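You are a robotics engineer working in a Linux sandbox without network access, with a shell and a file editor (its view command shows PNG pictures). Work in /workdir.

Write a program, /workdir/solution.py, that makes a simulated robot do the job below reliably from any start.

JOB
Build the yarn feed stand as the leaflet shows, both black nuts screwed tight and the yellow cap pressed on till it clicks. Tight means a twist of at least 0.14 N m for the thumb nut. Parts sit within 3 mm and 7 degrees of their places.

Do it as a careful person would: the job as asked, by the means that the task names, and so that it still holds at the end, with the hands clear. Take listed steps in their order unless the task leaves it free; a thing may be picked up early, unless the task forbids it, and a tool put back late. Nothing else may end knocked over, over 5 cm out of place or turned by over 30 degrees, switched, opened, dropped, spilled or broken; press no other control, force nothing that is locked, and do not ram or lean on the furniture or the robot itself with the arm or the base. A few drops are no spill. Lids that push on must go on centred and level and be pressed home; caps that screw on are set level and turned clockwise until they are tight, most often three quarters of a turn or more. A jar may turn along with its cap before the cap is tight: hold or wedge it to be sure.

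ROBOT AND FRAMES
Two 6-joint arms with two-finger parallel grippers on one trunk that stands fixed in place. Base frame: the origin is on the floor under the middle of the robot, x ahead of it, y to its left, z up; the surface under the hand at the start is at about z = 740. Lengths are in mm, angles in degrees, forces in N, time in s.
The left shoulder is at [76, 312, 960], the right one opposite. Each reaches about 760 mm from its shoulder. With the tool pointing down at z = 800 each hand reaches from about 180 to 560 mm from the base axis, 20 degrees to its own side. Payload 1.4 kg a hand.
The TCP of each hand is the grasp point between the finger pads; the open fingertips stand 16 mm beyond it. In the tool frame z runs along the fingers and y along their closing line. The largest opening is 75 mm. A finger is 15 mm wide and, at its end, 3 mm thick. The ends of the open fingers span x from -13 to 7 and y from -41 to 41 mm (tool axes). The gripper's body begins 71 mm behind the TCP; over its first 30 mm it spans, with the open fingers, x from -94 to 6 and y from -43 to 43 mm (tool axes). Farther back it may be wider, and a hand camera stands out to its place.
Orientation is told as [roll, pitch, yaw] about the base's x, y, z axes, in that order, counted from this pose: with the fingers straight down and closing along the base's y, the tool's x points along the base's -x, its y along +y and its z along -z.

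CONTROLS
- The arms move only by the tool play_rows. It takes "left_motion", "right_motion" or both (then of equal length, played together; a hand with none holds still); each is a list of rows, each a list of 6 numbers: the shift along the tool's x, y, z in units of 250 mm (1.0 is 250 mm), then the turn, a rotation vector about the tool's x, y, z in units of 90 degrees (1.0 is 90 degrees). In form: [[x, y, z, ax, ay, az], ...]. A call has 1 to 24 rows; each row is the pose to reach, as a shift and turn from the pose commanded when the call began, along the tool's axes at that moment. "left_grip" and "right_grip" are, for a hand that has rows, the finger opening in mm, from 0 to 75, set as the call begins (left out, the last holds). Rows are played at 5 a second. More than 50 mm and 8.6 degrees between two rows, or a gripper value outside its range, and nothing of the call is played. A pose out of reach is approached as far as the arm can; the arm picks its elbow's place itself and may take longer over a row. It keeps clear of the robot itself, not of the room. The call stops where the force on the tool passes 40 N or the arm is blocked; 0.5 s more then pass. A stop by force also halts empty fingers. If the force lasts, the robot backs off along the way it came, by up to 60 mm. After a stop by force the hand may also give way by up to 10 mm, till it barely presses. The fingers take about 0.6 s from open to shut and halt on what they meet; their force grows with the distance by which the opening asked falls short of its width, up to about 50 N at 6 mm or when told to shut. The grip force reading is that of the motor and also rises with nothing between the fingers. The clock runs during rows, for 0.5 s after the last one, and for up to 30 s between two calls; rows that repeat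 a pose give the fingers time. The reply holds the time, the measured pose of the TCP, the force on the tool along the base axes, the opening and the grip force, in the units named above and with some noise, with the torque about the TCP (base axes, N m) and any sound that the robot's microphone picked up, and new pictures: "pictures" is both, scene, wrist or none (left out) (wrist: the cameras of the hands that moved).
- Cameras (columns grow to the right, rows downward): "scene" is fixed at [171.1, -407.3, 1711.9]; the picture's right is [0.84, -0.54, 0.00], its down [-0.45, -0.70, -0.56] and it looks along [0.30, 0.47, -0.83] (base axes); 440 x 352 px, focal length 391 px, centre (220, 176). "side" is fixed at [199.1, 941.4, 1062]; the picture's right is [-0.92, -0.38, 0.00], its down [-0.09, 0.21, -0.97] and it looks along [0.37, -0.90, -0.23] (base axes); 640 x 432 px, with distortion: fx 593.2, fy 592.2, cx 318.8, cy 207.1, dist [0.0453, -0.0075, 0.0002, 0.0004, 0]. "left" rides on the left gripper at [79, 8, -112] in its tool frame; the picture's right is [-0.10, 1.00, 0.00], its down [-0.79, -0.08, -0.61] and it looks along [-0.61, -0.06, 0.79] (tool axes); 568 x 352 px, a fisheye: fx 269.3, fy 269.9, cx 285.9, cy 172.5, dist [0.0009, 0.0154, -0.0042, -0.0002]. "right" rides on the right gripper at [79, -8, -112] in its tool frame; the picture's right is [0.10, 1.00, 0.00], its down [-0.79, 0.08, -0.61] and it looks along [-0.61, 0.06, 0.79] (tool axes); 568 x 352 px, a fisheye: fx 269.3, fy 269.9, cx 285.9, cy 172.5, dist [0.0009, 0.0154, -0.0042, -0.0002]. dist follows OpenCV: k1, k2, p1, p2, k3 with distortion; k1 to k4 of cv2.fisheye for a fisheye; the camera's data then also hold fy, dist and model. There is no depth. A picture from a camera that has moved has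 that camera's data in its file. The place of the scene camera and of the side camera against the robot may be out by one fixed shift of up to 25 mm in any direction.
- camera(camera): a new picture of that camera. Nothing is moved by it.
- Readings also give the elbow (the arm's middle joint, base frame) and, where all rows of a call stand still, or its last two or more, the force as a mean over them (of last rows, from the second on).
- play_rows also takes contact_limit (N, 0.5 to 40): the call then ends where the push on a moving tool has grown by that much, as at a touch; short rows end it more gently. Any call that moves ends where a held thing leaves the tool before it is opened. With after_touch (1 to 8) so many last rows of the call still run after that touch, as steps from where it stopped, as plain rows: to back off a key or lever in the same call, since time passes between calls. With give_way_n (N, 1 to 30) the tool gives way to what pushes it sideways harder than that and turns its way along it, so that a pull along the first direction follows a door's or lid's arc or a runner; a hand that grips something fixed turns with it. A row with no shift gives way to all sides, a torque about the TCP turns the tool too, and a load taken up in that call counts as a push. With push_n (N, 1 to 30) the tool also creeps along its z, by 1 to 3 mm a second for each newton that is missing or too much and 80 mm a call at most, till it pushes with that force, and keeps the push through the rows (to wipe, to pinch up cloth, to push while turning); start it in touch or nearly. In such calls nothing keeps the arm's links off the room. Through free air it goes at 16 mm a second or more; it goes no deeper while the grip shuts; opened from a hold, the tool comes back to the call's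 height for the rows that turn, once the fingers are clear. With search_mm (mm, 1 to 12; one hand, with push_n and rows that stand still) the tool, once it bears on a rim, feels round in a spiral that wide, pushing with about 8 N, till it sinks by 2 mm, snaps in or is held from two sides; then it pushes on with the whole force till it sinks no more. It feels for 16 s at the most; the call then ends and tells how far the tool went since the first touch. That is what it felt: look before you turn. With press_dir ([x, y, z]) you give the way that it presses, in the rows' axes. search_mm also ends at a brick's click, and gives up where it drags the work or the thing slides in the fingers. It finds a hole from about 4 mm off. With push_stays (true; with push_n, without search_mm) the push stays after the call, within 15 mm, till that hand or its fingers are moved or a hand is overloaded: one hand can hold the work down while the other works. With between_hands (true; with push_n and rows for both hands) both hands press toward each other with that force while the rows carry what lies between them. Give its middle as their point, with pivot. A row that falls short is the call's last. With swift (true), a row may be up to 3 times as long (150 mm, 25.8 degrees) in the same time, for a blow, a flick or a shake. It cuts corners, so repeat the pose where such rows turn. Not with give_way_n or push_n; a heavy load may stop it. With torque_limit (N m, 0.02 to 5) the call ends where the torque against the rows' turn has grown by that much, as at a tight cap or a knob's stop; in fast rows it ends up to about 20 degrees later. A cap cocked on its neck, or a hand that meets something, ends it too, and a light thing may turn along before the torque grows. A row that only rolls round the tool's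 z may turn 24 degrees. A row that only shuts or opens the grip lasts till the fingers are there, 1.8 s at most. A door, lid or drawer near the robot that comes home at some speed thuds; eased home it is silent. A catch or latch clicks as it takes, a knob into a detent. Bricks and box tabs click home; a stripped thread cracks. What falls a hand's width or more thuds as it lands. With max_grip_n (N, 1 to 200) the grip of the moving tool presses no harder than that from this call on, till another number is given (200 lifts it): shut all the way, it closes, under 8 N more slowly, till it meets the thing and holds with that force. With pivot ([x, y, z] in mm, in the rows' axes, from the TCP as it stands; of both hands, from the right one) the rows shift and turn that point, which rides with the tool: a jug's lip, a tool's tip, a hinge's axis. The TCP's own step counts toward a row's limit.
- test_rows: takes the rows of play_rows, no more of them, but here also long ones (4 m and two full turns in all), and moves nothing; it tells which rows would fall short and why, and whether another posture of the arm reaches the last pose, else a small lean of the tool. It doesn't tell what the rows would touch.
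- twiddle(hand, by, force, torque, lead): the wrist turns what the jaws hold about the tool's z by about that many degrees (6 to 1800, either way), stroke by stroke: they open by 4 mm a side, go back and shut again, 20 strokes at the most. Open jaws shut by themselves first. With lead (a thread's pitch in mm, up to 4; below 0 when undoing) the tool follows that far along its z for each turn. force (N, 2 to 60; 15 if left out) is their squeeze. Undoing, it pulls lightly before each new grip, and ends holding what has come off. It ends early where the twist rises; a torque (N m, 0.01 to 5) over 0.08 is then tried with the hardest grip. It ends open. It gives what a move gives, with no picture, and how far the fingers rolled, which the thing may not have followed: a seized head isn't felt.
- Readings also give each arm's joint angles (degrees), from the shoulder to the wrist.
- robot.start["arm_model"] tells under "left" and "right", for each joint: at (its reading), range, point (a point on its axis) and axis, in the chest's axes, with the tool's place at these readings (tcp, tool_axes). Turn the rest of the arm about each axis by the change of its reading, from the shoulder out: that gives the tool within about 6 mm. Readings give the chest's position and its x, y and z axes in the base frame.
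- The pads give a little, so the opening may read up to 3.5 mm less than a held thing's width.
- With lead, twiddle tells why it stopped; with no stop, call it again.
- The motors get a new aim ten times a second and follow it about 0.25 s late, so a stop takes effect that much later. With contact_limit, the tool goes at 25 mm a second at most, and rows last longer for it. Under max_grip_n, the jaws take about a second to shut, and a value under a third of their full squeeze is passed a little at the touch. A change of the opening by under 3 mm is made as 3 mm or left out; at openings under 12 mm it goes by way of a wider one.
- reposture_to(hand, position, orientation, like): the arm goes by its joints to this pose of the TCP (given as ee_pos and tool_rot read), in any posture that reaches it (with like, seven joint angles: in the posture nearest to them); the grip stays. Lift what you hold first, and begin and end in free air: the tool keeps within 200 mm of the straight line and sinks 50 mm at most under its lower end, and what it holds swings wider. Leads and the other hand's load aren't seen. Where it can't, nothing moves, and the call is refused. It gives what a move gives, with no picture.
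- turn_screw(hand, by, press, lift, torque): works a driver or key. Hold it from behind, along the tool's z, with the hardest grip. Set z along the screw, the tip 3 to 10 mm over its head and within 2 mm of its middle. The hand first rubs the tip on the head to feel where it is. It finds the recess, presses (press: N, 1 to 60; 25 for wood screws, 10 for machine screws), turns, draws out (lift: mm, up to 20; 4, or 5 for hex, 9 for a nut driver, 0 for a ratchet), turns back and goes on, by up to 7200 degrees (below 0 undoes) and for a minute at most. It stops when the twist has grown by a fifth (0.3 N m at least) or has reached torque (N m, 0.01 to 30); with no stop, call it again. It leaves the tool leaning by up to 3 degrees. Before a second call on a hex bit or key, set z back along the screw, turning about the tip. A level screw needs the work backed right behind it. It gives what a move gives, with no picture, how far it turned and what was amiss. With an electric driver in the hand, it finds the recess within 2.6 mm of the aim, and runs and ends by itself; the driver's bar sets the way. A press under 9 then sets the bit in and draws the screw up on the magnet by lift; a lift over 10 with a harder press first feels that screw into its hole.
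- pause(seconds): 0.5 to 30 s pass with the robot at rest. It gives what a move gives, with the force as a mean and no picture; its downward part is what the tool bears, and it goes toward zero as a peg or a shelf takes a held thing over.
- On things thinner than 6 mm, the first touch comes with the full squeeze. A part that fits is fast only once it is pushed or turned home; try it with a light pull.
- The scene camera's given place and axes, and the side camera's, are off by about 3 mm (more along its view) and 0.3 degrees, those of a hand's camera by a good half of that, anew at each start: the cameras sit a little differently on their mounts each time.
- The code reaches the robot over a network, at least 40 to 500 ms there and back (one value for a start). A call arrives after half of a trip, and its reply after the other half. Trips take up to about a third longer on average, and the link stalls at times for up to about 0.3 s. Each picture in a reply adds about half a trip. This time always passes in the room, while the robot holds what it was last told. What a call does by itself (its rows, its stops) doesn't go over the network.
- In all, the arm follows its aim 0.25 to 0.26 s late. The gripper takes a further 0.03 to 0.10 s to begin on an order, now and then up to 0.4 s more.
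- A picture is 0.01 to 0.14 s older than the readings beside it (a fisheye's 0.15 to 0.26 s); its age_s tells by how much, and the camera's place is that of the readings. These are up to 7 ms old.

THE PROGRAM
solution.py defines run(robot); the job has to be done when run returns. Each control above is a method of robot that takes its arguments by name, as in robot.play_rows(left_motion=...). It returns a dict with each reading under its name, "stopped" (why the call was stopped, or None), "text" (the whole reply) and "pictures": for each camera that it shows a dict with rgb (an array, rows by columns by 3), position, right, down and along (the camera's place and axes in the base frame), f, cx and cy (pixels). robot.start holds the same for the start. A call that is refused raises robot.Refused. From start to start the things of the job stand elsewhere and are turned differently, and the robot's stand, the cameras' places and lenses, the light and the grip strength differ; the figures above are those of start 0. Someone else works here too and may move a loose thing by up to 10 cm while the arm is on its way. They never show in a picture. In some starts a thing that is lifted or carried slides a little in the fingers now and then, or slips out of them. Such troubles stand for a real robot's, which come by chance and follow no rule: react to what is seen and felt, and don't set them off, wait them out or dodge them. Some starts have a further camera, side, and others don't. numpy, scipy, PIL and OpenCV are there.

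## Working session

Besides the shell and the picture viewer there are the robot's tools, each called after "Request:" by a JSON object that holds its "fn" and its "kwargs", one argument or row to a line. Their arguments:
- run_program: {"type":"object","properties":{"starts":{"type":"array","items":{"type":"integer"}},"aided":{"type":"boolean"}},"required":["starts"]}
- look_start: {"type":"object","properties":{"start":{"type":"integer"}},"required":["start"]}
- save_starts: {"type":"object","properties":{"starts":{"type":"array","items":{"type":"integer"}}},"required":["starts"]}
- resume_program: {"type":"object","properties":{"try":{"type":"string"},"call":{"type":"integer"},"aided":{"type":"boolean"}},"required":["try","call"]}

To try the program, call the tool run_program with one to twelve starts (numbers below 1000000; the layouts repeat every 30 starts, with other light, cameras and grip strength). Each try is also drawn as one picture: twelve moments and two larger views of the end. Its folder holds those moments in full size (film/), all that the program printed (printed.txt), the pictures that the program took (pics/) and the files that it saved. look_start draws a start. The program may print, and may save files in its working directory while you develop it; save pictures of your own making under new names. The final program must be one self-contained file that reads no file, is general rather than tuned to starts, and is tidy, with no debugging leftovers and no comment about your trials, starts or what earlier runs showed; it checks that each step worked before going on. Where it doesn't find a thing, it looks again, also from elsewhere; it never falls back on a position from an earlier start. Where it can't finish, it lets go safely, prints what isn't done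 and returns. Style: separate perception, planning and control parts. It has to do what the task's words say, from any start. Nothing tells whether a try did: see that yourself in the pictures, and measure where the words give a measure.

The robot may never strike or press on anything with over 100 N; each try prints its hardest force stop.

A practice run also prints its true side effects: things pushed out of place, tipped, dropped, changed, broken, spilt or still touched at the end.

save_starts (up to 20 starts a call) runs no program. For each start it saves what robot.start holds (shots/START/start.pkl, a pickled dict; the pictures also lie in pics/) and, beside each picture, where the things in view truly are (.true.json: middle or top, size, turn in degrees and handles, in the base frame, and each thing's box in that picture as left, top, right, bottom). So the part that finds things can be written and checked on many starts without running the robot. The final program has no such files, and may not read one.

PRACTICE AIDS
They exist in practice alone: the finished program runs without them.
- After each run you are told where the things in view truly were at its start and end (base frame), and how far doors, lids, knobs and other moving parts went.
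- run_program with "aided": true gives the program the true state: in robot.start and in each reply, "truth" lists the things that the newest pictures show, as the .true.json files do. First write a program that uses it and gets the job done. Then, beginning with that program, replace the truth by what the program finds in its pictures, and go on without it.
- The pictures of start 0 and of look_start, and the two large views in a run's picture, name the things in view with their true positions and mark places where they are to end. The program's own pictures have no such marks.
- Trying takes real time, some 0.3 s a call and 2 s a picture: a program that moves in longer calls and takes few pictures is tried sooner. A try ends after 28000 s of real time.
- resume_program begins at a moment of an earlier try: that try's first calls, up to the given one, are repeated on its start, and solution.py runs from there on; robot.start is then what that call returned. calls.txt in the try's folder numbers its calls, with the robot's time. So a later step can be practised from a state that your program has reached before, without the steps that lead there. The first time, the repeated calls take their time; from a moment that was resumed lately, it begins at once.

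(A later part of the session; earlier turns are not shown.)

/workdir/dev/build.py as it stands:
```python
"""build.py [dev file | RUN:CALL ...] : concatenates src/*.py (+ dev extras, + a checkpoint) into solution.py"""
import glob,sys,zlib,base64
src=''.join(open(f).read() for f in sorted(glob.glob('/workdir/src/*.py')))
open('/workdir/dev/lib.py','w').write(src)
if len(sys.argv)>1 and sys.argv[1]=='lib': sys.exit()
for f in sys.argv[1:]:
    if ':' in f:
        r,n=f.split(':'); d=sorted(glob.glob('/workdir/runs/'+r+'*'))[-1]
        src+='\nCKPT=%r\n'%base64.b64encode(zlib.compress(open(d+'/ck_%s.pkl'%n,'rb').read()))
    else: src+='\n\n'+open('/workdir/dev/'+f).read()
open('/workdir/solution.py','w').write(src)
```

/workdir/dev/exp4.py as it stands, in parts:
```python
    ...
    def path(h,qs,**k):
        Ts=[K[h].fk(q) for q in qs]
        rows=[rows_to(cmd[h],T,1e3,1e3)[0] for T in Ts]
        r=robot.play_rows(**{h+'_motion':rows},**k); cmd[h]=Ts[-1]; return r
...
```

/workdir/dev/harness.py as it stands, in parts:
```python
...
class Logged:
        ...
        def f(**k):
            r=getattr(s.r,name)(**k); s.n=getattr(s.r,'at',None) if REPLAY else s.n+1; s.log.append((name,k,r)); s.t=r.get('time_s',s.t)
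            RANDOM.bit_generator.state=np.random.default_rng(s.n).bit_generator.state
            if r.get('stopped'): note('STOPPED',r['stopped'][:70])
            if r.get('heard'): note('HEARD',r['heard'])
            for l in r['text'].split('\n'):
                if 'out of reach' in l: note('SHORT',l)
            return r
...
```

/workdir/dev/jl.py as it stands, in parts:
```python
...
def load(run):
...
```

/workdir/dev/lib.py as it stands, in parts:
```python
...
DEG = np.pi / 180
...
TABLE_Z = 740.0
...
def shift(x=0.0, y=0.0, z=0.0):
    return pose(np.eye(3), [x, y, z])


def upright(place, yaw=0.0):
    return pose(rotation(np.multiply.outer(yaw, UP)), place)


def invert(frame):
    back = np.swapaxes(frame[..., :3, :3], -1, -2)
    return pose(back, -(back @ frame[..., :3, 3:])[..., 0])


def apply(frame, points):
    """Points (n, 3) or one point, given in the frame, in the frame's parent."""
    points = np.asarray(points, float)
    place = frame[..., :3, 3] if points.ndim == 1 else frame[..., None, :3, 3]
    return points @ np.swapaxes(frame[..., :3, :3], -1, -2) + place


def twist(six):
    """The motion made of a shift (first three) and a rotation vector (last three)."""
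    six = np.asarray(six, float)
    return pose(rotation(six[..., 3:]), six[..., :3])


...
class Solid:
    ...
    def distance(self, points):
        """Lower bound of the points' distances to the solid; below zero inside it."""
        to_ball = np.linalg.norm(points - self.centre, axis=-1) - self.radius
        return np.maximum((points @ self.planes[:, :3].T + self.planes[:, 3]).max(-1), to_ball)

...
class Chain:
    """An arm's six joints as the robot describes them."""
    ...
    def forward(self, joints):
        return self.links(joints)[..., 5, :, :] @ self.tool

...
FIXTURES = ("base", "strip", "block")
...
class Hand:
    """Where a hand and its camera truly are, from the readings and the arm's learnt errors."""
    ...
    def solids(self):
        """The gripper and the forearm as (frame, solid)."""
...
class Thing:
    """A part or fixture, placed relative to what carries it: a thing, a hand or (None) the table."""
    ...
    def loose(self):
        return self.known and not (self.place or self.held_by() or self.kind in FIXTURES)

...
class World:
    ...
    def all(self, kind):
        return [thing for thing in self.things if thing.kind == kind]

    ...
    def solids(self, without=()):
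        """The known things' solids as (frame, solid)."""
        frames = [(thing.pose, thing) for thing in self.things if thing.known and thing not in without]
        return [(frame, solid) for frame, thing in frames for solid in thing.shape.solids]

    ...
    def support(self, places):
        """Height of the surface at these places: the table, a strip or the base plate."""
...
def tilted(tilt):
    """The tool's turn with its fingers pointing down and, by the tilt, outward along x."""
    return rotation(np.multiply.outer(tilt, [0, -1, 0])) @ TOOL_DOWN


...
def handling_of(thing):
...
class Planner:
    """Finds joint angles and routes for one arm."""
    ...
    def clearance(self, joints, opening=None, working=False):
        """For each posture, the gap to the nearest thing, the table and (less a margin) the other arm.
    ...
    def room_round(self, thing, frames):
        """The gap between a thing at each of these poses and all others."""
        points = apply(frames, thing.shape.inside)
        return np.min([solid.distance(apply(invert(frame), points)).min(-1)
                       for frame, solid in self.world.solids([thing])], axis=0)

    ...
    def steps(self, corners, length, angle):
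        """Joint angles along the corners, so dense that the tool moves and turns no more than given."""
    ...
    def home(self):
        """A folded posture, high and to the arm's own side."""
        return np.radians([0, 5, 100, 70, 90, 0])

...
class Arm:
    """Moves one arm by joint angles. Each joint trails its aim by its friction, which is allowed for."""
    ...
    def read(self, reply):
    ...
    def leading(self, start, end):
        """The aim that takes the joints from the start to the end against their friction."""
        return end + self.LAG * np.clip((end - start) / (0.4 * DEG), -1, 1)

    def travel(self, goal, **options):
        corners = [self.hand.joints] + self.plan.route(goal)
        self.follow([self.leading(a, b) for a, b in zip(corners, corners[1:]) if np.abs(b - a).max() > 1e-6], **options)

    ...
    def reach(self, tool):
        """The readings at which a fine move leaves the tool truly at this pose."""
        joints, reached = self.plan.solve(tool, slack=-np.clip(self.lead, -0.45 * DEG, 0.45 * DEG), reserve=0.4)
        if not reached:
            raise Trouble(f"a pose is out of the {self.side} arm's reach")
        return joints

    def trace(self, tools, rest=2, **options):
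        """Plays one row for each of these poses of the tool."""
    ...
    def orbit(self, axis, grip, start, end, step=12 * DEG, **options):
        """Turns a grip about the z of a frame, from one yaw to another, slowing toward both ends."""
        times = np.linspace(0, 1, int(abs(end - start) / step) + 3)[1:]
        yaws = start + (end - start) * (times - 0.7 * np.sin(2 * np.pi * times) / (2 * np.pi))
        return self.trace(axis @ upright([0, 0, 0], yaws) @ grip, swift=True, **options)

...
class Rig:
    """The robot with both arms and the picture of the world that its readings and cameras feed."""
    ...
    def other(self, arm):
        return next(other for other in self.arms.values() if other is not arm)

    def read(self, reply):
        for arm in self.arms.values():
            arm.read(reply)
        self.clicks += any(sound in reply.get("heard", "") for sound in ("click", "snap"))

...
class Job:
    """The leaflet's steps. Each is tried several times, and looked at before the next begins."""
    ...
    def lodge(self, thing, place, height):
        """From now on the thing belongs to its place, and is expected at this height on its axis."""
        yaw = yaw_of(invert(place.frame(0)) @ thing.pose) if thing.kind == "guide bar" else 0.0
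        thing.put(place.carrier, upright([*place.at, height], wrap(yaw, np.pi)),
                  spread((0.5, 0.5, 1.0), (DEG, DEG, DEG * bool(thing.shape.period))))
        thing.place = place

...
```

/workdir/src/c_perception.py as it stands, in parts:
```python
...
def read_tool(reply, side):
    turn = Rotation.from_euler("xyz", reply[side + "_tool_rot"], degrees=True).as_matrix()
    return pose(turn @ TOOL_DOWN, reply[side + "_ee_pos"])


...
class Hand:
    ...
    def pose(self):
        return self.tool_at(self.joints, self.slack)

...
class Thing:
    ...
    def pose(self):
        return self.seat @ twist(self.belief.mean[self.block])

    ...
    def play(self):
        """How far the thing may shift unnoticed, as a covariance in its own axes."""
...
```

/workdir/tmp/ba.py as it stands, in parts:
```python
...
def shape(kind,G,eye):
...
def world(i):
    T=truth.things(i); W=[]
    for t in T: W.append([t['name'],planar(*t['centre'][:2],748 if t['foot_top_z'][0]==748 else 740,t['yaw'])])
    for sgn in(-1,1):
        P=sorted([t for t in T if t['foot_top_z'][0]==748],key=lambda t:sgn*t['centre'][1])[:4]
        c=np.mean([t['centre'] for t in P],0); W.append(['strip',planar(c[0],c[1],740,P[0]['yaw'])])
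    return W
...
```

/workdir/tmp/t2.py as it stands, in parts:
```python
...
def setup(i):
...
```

```bash
cd /workdir && cat > tmp/n2.py <<'E'
import sys; sys.path.insert(0,'/workdir/dev')
from jl import *
import os
rows=[]
for d in sorted(glob.glob('/workdir/runs/01[2-8]_*')):
    if not os.path.exists(d+'/log.pkl') or open(d+'/first.txt').read()!='0' if os.path.exists(d+'/first.txt') else False: continue
    try: S,LOG=pickle.load(open(d+'/log.pkl','rb'))
    except Exception as e: continue
    for n in range(1,len(LOG)):
        name,k,r=LOG[n]; p=LOG[n-1][2]
        if not k.get('pictures') or p['stopped']: continue
        for s in('left','right'):
            if s+'_motion' not in k: continue
            q=np.array(r[s+'_joint angles'])[Chain.JOINTS]; q0=np.array(p[s+'_joint angles'])[Chain.JOINTS]
            rows.append((d[-11:],n+1,s,q,np.abs(q-q0).max(),np.linalg.norm(np.array(r[s+'_ee_pos'])-p[s+'_ee_pos'])))
pickle.dump(rows,open('tmp/rest.pkl','wb'))
print(len(rows))
Q=np.array([r[3] for r in rows]); D=np.array([r[5] for r in rows])
for lo,hi in((0,25),(25,30),(30,35),(35,40),(40,45),(45,50),(50,60),(60,180)):
    out=[]
    for a,b in((-90,0),(0,40),(40,60),(60,70),(70,76),(76,80),(80,90)):
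        m=(Q[:,2]>=lo)&(Q[:,2]<hi)&(Q[:,3]>=a)&(Q[:,3]<b)
        out.append('%4d %4.1f'%(m.sum(),D[m].max()) if m.any() else '         ')
    print('j3 %3d-%3d'%(lo,hi),' | '.join(out))
for r in rows:
    if r[5]>1.2: print(r[:3],r[3],'%.1f %.1f'%r[4:])
E
python3 tmp/n2.py
```

```text
1455
j3   0- 25           |           |    1  6.1 |    3  1.3 |           |           |    3  5.5
j3  25- 30           |    1  3.5 |           |    4  0.2 |           |           |    3  7.7
j3  30- 35           |    1  0.2 |    1  3.2 |           |           |    1  0.2 |    5  0.2
j3  35- 40           |    3  0.4 |    9  0.5 |    2  6.2 |           |           |    1  0.1
j3  40- 45           |    1  0.2 |   16  1.6 |   14  3.8 |    3  2.0 |   11  0.6 |    1  2.2
j3  45- 50    1  0.3 |    8  0.3 |   22  1.9 |    4  0.1 |    5  0.8 |   42  0.4 |    3  0.1
j3  50- 60   21  0.2 |   46  3.5 |   79  3.2 |   28  0.3 |   81  1.1 |   20  0.2 |          
j3  60-180   88  1.5 |  525 26.1 |  179 12.1 |  120  4.0 |   94  0.9 |    3  0.1 |    2  0.6
('/016_start1', 5, 'left') [ 30.7  48.2  71.4  59.9 107.8  75.2] 151.3 3.4
('/016_start1', 10, 'left') [ 31.3  48.6  71.1  59.9 108.8  76. ] 153.1 4.4
('/016_start1', 14, 'left') [ 30.7  48.7  70.9  60.2 108.5  75.3] 151.3 4.0
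('/016_start1', 19, 'left') [ 31.2  48.2  71.7  59.3 108.6  75.7] 152.8 3.5
('/016_start1', 23, 'left') [ 30.3  48.6  71.2  58.8 109.1  74.9] 151.1 12.1
('/016_start1', 28, 'left') [ 31.4  48.4  71.6  59.4 108.8  76. ] 152.7 4.0
('/016_start1', 32, 'left') [29.5 43.1 82.5 37.1 98.2 18.1] 94.3 26.1
('/016_start1', 42, 'left') [29.9 42.  83.6 39.7 97.5 18.8] 13.5 3.3
('/016_start1', 52, 'left') [29.9 41.9 84.1 39.3 97.4 18.9] 13.2 3.5
('/016_start1', 62, 'left') [29.8 41.5 84.9 38.5 97.4 18.9] 13.5 4.2
('/016_start1', 72, 'left') [29.8 41.  85.5 38.2 97.2 18.9] 12.7 3.8
('/016_start1', 82, 'left') [29.8 41.4 85.1 38.2 97.4 18.8] 12.3 4.0
('/017_start5', 165, 'right') [11.2 56.2 41.1 45.3 56.  22.8] 0.2 1.6
('/017_start5', 177, 'right') [ 6.1 46.6 60.3 37.  71.2  7.8] 0.2 1.5
('/017_start5', 194, 'left') [-34.2  30.2 123.4  55.5  94.2 -15.1] 0.4 1.6
('/017_start5', 207, 'left') [ 28.5  65.1  21.4  84.3 130.3  29.6] 1.0 5.5
('/017_start5', 209, 'left') [ 26.9  33.   79.1  40.6 128.2  12.9] 0.5 3.0
('/017_start5', 215, 'left') [ 18.7  62.2  21.8  52.1 125.1 -29.1] 1.0 6.1
('/017_start5', 218, 'right') [ 9.5 46.6 62.4 33.1 62.2 18.8] 0.6 2.3
('/017_start5', 233, 'left') [  2.6  41.6  58.5  30.5 121.6 -25.1] 0.5 3.5
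('/017_start5', 297, 'left') [ 38.   31.3  82.4  47.8 123.9  20.7] 0.6 2.0
('/017_start5', 387, 'right') [-25.7   4.1 108.2  10.7  59.6  40.2] 0.5 1.8
('/017_start5', 429, 'right') [ -7.   -8.9 123.3   5.9  47.    3.1] 0.4 1.2
('/017_start6', 70, 'right') [ 8.5 77.9 28.2 12.4 97.2  0. ] 0.4 3.5
('/017_start6', 89, 'right') [ 7.7 41.5 82.  38.8 79.9 31.8] 0.4 1.7
('/017_start6', 157, 'left') [10.7 60.  46.1 55.5 84.   4.3] 0.4 1.9
('/017_start6', 172, 'right') [-4.2 45.9 62.6 42.4 56.4 31.7] 0.5 1.9
('/017_start6', 191, 'left') [  7.6  55.   41.7  66.1 117.9  19.5] 0.4 2.1
('/017_start6', 224, 'right') [13.7 52.6 43.2 55.7 76.1 27.4] 0.2 1.6
('/017_start6', 234, 'right') [-1.5 47.9 55.5 46.8 67.6 23.7] 0.6 1.9
('/017_start6', 254, 'left') [ 59.2  20.5 105.3 -23.7  83.2   5.3] 0.2 1.5
('/017_start6', 332, 'right') [ 21.4  54.3  33.2  59.  112.1 -34.9] 0.6 3.2
('/017_start6', 338, 'right') [-25.8  62.8  40.4  86.7  58.1  16.5] 0.4 2.2
('/017_start6', 350, 'right') [-15.8  65.   14.3  80.1 107.   14.8] 1.9 4.3
('/017_start6', 358, 'left') [-11.7  71.7  24.1  66.4  71.3  55.6] 0.1 1.3
('/017_start7', 135, 'left') [ 13.8  21.8 113.2   2.9  95.6 -27.5] 0.7 1.4
('018_start31', 171, 'left') [31.  32.2 95.3 32.1 96.4 12.9] 0.3 1.7
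('018_start33', 359, 'left') [ 14.2   7.8 119.   20.3  76.3  37.1] 0.4 2.4
('018_start34', 542, 'left') [-19.5  64.8  54.1  53.4  94.   60. ] 0.7 3.2
('018_start36', 203, 'right') [ 29.7  71.6  25.2  82.4  66.4 -84.7] 2.5 7.7
('018_start36', 245, 'right') [ 29.2  70.5  25.9  85.4  65.1 -80.1] 2.5 6.5
('018_start36', 293, 'right') [-7.8 56.2 37.  61.  94.8  5.2] 0.8 6.2
('018_start37', 349, 'left') [ -9.9  57.2  58.2  43.1 108.4  50.8] 0.2 1.3
('018_start39', 253, 'right') [ 39.4  61.7  44.6  68.1  65.8 -96.4] 0.2 1.4
('018_start39', 264, 'right') [ 39.5  63.7  41.6  70.   65.7 -97.2] 0.5 2.0
('018_start39', 321, 'right') [ 39.3  63.6  42.   69.2  66.  -97.8] 0.7 3.8
```

```bash
cd /workdir && cat > dev/exp13.py <<'E'
def experiment(robot):
    rig=Rig(robot); arm=rig.arms['left']
    def show(w,r):
        print(w,'t %.1f'%r['time_s'],r['left_ee_pos'],r['left_tool_rot'],'lag',((arm.aim-arm.hand.joints)/DEG).round(1),r['stopped'])
    def resync(r):
        t=read_tool(r,'left')
        r2=robot.reposture_to(hand='left',position=list(r['left_ee_pos']),orientation=list(r['left_tool_rot']),like=list(r['left_joint angles']))
        arm.command,arm.aim=t,arm.hand.joints; rig.read(r2); show('repost',r2); return r2
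    goal=arm.reach(upright([430,150,900],0)@pose(tilted(25*DEG),[0,0,0])); arm.travel(goal)
    axis=shift(*arm.hand.pose[:3,3]); grip=invert(axis)@arm.hand.pose
    for k in range(3):
        r=arm.orbit(axis,grip,0,70*DEG); show('to',r)
        r=arm.orbit(axis,grip,70*DEG,-100*DEG,torque_limit=0.03); show('stop',r)
        r=arm.play([arm.aim]*3); show('rest',r)
        if k:
            r2=resync(r)
            if k==1: print(r2['text'][-400:])
        for d in (3,-3):
            r=arm.play([arm.hand.joints+d*DEG]*4); show('move',r)
        arm.travel(goal)
E
python3 dev/build.py harness.py exp13.py
```

```text
(no output)
```

Request:
{"fn": "run_program", "kwargs": {
  "starts": [0],
  "aided": true
}}

```text
start 0: the program ran to its end; ended at 16 s after 5 calls; force stops 0; side effects: none; picture: runs/019_start0/film.png
truly, at the start (base frame, mm): feed stand base middle [494.0, 27.0, 779.0], turned -89.0 degrees; tension disc middle [480.0, 360.0, 752.0], turned -96.0 degrees; wax ring middle [469.0, 250.0, 754.0], turned -96.0 degrees; brass weight middle [486.0, 414.0, 753.0], turned -96.0 degrees; cone seat middle [590.0, 250.0, 745.0], turned -100.0 degrees; yarn cone middle [734.0, -234.0, 785.0], turned -63.0 degrees; tension disc middle [488.0, -258.0, 752.0], turned -90.0 degrees; wax ring middle [488.0, -148.0, 754.0], turned -90.0 degrees; brass weight middle [488.0, -313.0, 753.0], turned -90.0 degrees; cone seat middle [606.0, -158.0, 745.0], turned -90.0 degrees; yarn cone middle [650.0, 165.0, 785.0], turned -128.0 degrees; square mast middle [735.0, -97.0, 837.0], turned -106.0 degrees; guide bar middle [593.0, 416.0, 747.0], turned -96.0 degrees; thumb nut middle [475.0, 305.0, 754.0], turned -96.0 degrees; thumb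 nut middle [488.0, -203.0, 754.0], turned -90.0 degrees; mast cap middle [431.0, -228.0, 748.0], turned -71.0 degrees
truly, at the end (base frame, mm): feed stand base middle [494.0, 27.0, 779.0], turned -89.0 degrees; tension disc middle [480.0, 360.0, 752.0], turned -96.0 degrees; wax ring middle [469.0, 250.0, 754.0], turned -96.0 degrees; brass weight middle [486.0, 414.0, 753.0], turned -96.0 degrees; cone seat middle [590.0, 250.0, 745.0], turned -100.0 degrees; yarn cone middle [734.0, -234.0, 785.0], turned -63.0 degrees; tension disc middle [488.0, -258.0, 752.0], turned -90.0 degrees; wax ring middle [488.0, -148.0, 754.0], turned -90.0 degrees; brass weight middle [488.0, -313.0, 753.0], turned -90.0 degrees; cone seat middle [606.0, -158.0, 745.0], turned -90.0 degrees; yarn cone middle [650.0, 165.0, 785.0], turned -128.0 degrees; square mast middle [735.0, -97.0, 837.0], turned -106.0 degrees; guide bar middle [593.0, 416.0, 747.0], turned -96.0 degrees; thumb nut middle [475.0, 305.0, 754.0], turned -96.0 degrees; thumb nut middle [488.0, -203.0, 754.0], turned -90.0 degrees; mast cap middle [431.0, -228.0, 748.0], turned -71.0 degrees
to t 7.0 [424.1, 150.4, 894.9] [0.7, -23.7, 68.8] lag [ 0.1  1.3 -1.2  0.7  0.7  0.6] None
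stop t 14.7 [425.0, 150.8, 895.0] [-0.7, -23.7, -100.5] lag [-0.2  1.1 -0.8  0.5 -0.9 -0.8] None
rest t 16.0 [425.0, 150.8, 895.0] [-0.7, -23.7, -100.6] lag [-0.2  1.  -0.8  0.5 -0.9 -0.7] None
ion.py", line 2019, in experiment
    r=arm.play([arm.hand.joints+d*DEG]*4); show('move',r)
  File "solution.py", line 1309, in play
    reply = self.rig.robot.play_rows(**options)
  File "solution.py", line 1953, in f
    r=getattr(s.r,name)(**k); s.n=getattr(s.r,'at',None) if REPLAY else s.n+1; s.log.append((name,k,r)); s.t=r.get('time_s',s.t)
           ~~~~~~~~~~~~^^
Refused: row 1 steps farther than a row can; nothing moved
```

```bash
cd /workdir && python3 - <<'E'
s=open('dev/exp13.py').read()
s=s.replace("r=arm.orbit(axis,grip,70*DEG,-100*DEG,torque_limit=0.03)","r=arm.orbit(axis,grip,70*DEG,-30*DEG,step=5*DEG,torque_limit=0.02) if k==1 else arm.trace(shift(x=-8,z=8)@arm.hand.pose@twist(np.outer(np.arange(1,5),[3,8,3,0,0,0])),contact_limit=0.5)")
s=s.replace("for d in (3,-3):","for d in (1.5,-1.5):").replace("np.array([","np.array([").replace("r=arm.play([arm.hand.joints+d*DEG]*4)","r=arm.play(list(arm.plan.steps([arm.aim,arm.leading(arm.hand.joints,arm.hand.joints+d*DEG)],20,4*DEG))+[arm.leading(arm.hand.joints,arm.hand.joints+d*DEG)]*2)")
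open('dev/exp13.py','w').write(s)
E
python3 dev/build.py harness.py exp13.py
```

```text
(no output)
```

Request:
{"fn": "run_program", "kwargs": {
  "starts": [0],
  "aided": true
}}

```text
start 0: the program ran to its end; ended at 50 s after 21 calls; force stops 0; side effects: none; picture: runs/020_start0/film.png
truly, at the start (base frame, mm): feed stand base middle [494.0, 27.0, 779.0], turned -89.0 degrees; tension disc middle [480.0, 360.0, 752.0], turned -96.0 degrees; wax ring middle [469.0, 250.0, 754.0], turned -96.0 degrees; brass weight middle [486.0, 414.0, 753.0], turned -96.0 degrees; cone seat middle [590.0, 250.0, 745.0], turned -100.0 degrees; yarn cone middle [734.0, -234.0, 785.0], turned -63.0 degrees; tension disc middle [488.0, -258.0, 752.0], turned -90.0 degrees; wax ring middle [488.0, -148.0, 754.0], turned -90.0 degrees; brass weight middle [488.0, -313.0, 753.0], turned -90.0 degrees; cone seat middle [606.0, -158.0, 745.0], turned -90.0 degrees; yarn cone middle [650.0, 165.0, 785.0], turned -128.0 degrees; square mast middle [735.0, -97.0, 837.0], turned -106.0 degrees; guide bar middle [593.0, 416.0, 747.0], turned -96.0 degrees; thumb nut middle [475.0, 305.0, 754.0], turned -96.0 degrees; thumb nut middle [488.0, -203.0, 754.0], turned -90.0 degrees; mast cap middle [431.0, -228.0, 748.0], turned -71.0 degrees
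truly, at the end (base frame, mm): feed stand base middle [494.0, 27.0, 779.0], turned -89.0 degrees; tension disc middle [480.0, 360.0, 752.0], turned -96.0 degrees; wax ring middle [469.0, 250.0, 754.0], turned -96.0 degrees; brass weight middle [486.0, 414.0, 753.0], turned -96.0 degrees; cone seat middle [590.0, 250.0, 745.0], turned -100.0 degrees; yarn cone middle [734.0, -234.0, 785.0], turned -63.0 degrees; tension disc middle [488.0, -258.0, 752.0], turned -90.0 degrees; wax ring middle [488.0, -148.0, 754.0], turned -90.0 degrees; brass weight middle [488.0, -313.0, 753.0], turned -90.0 degrees; cone seat middle [606.0, -158.0, 745.0], turned -90.0 degrees; yarn cone middle [650.0, 165.0, 785.0], turned -128.0 degrees; square mast middle [735.0, -97.0, 837.0], turned -106.0 degrees; guide bar middle [593.0, 416.0, 747.0], turned -96.0 degrees; thumb nut middle [475.0, 305.0, 754.0], turned -96.0 degrees; thumb nut middle [488.0, -203.0, 754.0], turned -90.0 degrees; mast cap middle [431.0, -228.0, 748.0], turned -71.0 degrees
to t 7.0 [424.1, 150.4, 894.6] [0.8, -23.7, 68.7] lag [ 0.1  1.2 -1.1  0.7  0.7  0.7] None
stop t 8.3 [422.5, 151.7, 892.1] [1.2, -23.7, 68.7] lag [0. 0. 0. 0. 0. 0.] stopped in row 2 (left hand): the force on the tool changed by as much as was asked; the commanded pose now lies on the row's line, as far along as the tool got
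rest t 9.6 [422.6, 151.6, 892.2] [1.2, -23.7, 68.7] lag [-0.  -0.   0.1 -0.   0.  -0. ] None
move t 11.1 [406.4, 152.9, 877.6] [6.0, -25.4, 66.5] lag [0.4 0.9 1.3 0.1 0.9 0.5] None
move t 12.8 [425.4, 150.5, 892.9] [0.8, -23.4, 68.9] lag [-0.2 -1.1 -0.7  0.  -0.7 -0.4] None
to t 18.8 [426.6, 150.8, 898.7] [0.6, -23.5, 68.8] lag [ 0.1  1.1 -0.  -0.   0.7  0.9] None
stop t 28.8 [429.1, 148.2, 897.8] [0.1, -24.6, -31.1] lag [-0.3  0.2 -0.1  0.7 -0.6 -0.5] None
rest t 30.2 [429.2, 148.3, 897.9] [0.1, -24.6, -31.1] lag [-0.3  0.2 -0.1  0.7 -0.6 -0.5] None
repost t 31.2 [429.1, 148.0, 897.9] [0.1, -24.6, -31.1] lag [-0. -0.  0.  0. -0. -0.] None
1212.1]
right_ee_pos: [271.6, -448.3, 970.2]
right_tool_rot: [0.3, 1.0, -0.7]
right_ft_force: [0.3, -0.6, -0.2]
right_wrist_torque: [-0.02, 0.0, -0.04]
right_gripper_width: 74.9
right_grasp_force: 0.1
right_joint angles: [-30.1, 6.1, 0.0, 100.6, 74.4, 90.3, -29.4]
right_elbow: [102.0, -324.0, 1223.1]
chest position: [-0.1, 0.1, 960.0]
chest axes: [[1.0, 0.0, 0.0], [0.0, 1.0, 0.0], [0.0, 0.0, 1.0]]
move t 32.9 [407.6, 149.8, 875.4] [0.2, -19.3, -30.6] lag [ 0.4  1.2 -0.   1.   0.6  0.5] None
move t 34.6 [427.3, 149.6, 894.8] [0.0, -24.1, -30.9] lag [-0.3 -1.4 -0.4 -0.9 -0.6 -0.6] None
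to t 39.4 [424.4, 150.3, 894.5] [0.9, -23.7, 68.8] lag [ 0.1  1.  -0.8  0.5  0.7  0.6] None
stop t 40.7 [421.7, 151.8, 891.1] [1.4, -23.7, 68.7] lag [0. 0. 0. 0. 0. 0.] stopped in row 2 (left hand): the force on the tool changed by as much as was asked; the commanded pose now lies on the row's line, as far along as the tool got
rest t 42.0 [421.7, 151.5, 891.3] [1.4, -23.7, 68.7] lag [-0.  -0.   0.1 -0.1  0.  -0. ] None
repost t 42.9 [421.7, 151.9, 890.9] [1.5, -23.7, 68.7] lag [ 0.1 -0.1  0.  -0.   0.   0. ] None
move t 44.4 [403.1, 153.3, 874.5] [6.7, -25.3, 66.3] lag [0.3 0.9 0.8 0.2 1.1 0.4] None
move t 46.3 [420.5, 150.6, 889.0] [2.2, -23.5, 68.5] lag [-0.4 -1.5 -0.3 -0.8 -0.8 -0.7] None
```

```bash
cd /workdir && cat > dev/mock.py <<'E'
"""kinematic dry run of the whole job from the truths: mock.py [-m SEED] [-s steps] layouts"""
import os,sys
os.environ['OMP_NUM_THREADS']=os.environ['OPENBLAS_NUM_THREADS']='1'
sys.path.insert(0,'/workdir/dev'); sys.path.insert(0,'/workdir/tmp')
import lib,time,traceback
from lib import *
from t2 import setup
lib.checkpoint=lambda *a:None
V='-v' in sys.argv
def note(*w):
    if V: print(*w)
lib.note=note
JOB=[None]; STAT={}
def play(self,aims,opening=None,**k):
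    q=self.hand.joints
    for a in aims: q=np.clip(q,a-self.LAG,a+self.LAG)
    STAT['t']+=len(aims)*.2+.8
    self.aim=np.array(aims[-1]); w=self.hand.opening
    if opening is not None:
        w=opening; tip=apply(self.hand.pose,(0,0,6))
        if opening==0:
            for t in JOB[0].world.things:
                if t.known and t.kind not in FIXTURES and t.shape.solids[0].distance(apply(invert(t.pose),tip))<2:
                    w=12.3 if t.kind=='guide bar' and abs(self.hand.pose[2,1])>.7 else handling_of(t).width
        if k.get('max_grip_n')==200: JOB[0].rig.clicks+=0
    self.hand.joints,self.hand.opening=q,w; self.hand.slack=np.clip(q-self.aim,-.45*DEG,.45*DEG)
    JOB[0].rig.clicks+=1
    return {'stopped':None}
Arm.play=play
Rig.look=lambda self,*a:{t:True for t in self.world.things if t.known}
Thing.doubt=lambda s,o:0.
Thing.centred_in=lambda s,h:None
Hand.touches=lambda *a:None
Job.tighten=lambda *a:True
Job.turn=lambda self,*a:(_turn(self,*a),True)[1]
_turn=getattr(Job,'turn',None)
_route=Planner.route
def route(self,goal,*a,**k):
    start=self.hand.joints
    try: c=_route(self,goal,*a,**k)
    except Trouble:
        if V: print('start',start/DEG,'goal',goal/DEG,self.clearance(np.array([start,goal])))
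        STAT['fail']=(self,goal); raise
    g=self.clearance(self.steps([start,*c],12,4*DEG)); ends=self.clearance(np.array([start,goal]))
    if g.min()<min(ends.min(),12)-3: STAT['tight'].append('%s %.0f(%.0f,%.0f)'%(sys._getframe(2).f_code.co_name,g.min(),*ends))
    return c
Planner.route=route
def dry(i,steps=None,seed=None):
    j=JOB[0]=setup(i); out=[]; t0=time.time(); STAT.update(t=0,tight=[])
    for a in j.arms.values(): a.hand.joints=a.aim=a.plan.home()
    rng=np.random.default_rng(seed)
    for n,(kind,side,place,fit) in enumerate(j.steps):
        c=[t for t in j.world.all(kind) if t.loose()]
        if not c: out.append('no '+kind); continue
        th=max(c,key=lambda t:t.pose[1,3]*j.arms[side].plan.outward)
        if steps and n not in steps: j.lodge(th,place,place.rest); continue
        if seed is not None and kind!='mast':
            for _ in range(200):
                a=rng.uniform(0,7); f=shift(*(rng.uniform(40,100)*np.array([np.cos(a),np.sin(a)])))@th.pose@upright([0,0,0],rng.uniform(-.5,.5))
                f[2,3]=j.world.support(f[None,:3,3])[0]
                if j.arms['left'].plan.room_round(th,f[None]@shift(z=2.1))[0]>(12 if f[2,3]==TABLE_Z else 2.5) and f[0,3]<760: th.local=f; break
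        at=th.pose[:3,3].round()
        try: fit(th,place)
        except Trouble as e:
            out.append('%d %s: %s [%s]'%(n,at[:2],e,'>'.join(f.name for f in traceback.extract_tb(e.__traceback__)[2:-1])))
            if V: raise
            j.lodge(th,place,place.rest)
            for a in j.arms.values(): a.hand.joints=a.aim=a.plan.home()
    print(i,'sim %.0f cpu %.0f'%(STAT['t'],time.time()-t0),out,STAT['tight'],flush=True)
if __name__=='__main__':
    a=[x for x in sys.argv[1:] if x!='-v']; seed=steps=None
    while a and a[0][0]=='-':
        if a[0]=='-m': seed=int(a[1])
        else: steps=list(map(int,a[1].split(',')))
        a=a[2:]
    for i in map(int,a) if a else range(30): dry(i,steps,None if seed is None else seed+i)
E
sed -i 's/^Job.turn=lambda.*$/_turn=getattr(Job,"turn",None)\nJob.turn=lambda self,*a:(_turn(self,*a),True)[1]/; /^_turn=getattr(Job,.turn.,None)$/{x;s/^/x/;/xx/{x;d};x}' dev/mock.py; grep -n "_turn" dev/mock.py; python3 dev/build.py lib; (python3 dev/mock.py -s 13 0 1 2 3 4 & python3 dev/mock.py -s 13 5 6 7 8 9; wait)
```

```text
35:_turn=getattr(Job,"turn",None)
36:Job.turn=lambda self,*a:(_turn(self,*a),True)[1]
37:_turn=getattr(Job,'turn',None)
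0 sim 18 cpu 3 ['13 [593. 416.]: no clear route for the right arm [pass_on>travel>route]'] []
5 sim 16 cpu 3 ['13 [556. 377.]: no clear route for the right arm [pass_on>travel>route]'] []
1 sim 17 cpu 3 ['13 [574. 415.]: no clear route for the right arm [pass_on>travel>route]'] []
6 sim 17 cpu 3 ['13 [497. 385.]: no clear route for the right arm [pass_on>travel>route]'] []
2 sim 19 cpu 4 ['13 [558. 423.]: no clear route for the right arm [pass_on>travel>route]'] []
7 sim 17 cpu 3 ['13 [604. 401.]: no clear route for the right arm [pass_on>travel>route]'] []
8 sim 17 cpu 3 ['13 [607. 385.]: no clear route for the right arm [pass_on>travel>route]'] []
3 sim 18 cpu 3 ['13 [513. 423.]: no clear route for the right arm [pass_on>travel>route]'] []
9 sim 17 cpu 3 ['13 [471. 426.]: no clear route for the right arm [pass_on>travel>route]'] []
4 sim 17 cpu 4 ['13 [545. 419.]: no clear route for the right arm [pass_on>travel>route]'] []
```

```bash
cd /workdir && sed -i '37d' dev/mock.py && cat > tmp/m1.py <<'E'
import sys; sys.argv.append('-v'); sys.path.insert(0,'/workdir/dev')
from mock import *
np.set_printoptions(precision=0,suppress=True,linewidth=200)
try: dry(0,[13])
except Trouble: pass
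p,goal=STAT['fail']
path=p.steps([p.hand.joints,goal],25,8*DEG)
print(p.clearance(path)); print(p.clearance(path,working=True))
print(p.chain.forward(path)[:,:3,3].T); print(p.other.pose, p.chain.forward(goal)*100)
E
python3 tmp/m1.py
```

```text
plan left guide bar 1.67 28
take guide bar [ 1. -1. -0.]
  shut True 23.8 [-16.  -3.  20.]
meeting [300. 180. 950.] 140 [-36.   4.   6.   2.   0.   0.]
start [  0.   5. 100.  70.  90.   0.] goal [ 45.  32. 138. -80.  65.  90.] [67. 21.]
[ 79.  90. 100. 110. 114. 107. 100.  93.  86.  72.  67.  65.  49.  46.  43.  42.  44.  47.  52.  36.  19.   3. -13.  -6.   2.  12.  21.]
[ 79.  90. 100. 110. 114. 107. 100.  93.  86.  72.  67.  65.  49.  46.  47.  52.  58.  59.  57.  52.  47.  43.  38.  34.  30.  25.  21.]
[[ 349.  366.  381.  396.  409.  421.  431.  440.  448.  454.  458.  461.  462.  461.  458.  454.  448.  441.  432.  421.  409.  395.  381.  365.  348.  330.  312.]
 [-286. -272. -256. -240. -222. -204. -186. -167. -148. -128. -109.  -89.  -70.  -51.  -33.  -15.    3.   19.   34.   49.   62.   74.   84.   93.  101.  107.  111.]
 [ 963.  952.  942.  933.  925.  917.  911.  906.  902.  899.  896.  895.  895.  895.  896.  898.  901.  905.  909.  913.  919.  924.  931.  937.  944.  951.  958.]]
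[[ -1.   1.   0. 284.]
 [  1.   1.  -0. 197.]
 [ -0.   0.  -1. 960.]
 [  0.   0.   0.   1.]] [[  -94.    -1.    34. 31158.]
 [   34.    -1.    94. 11080.]
 [   -0.   100.     1. 95813.]
 [    0.     0.     0.   100.]]
```

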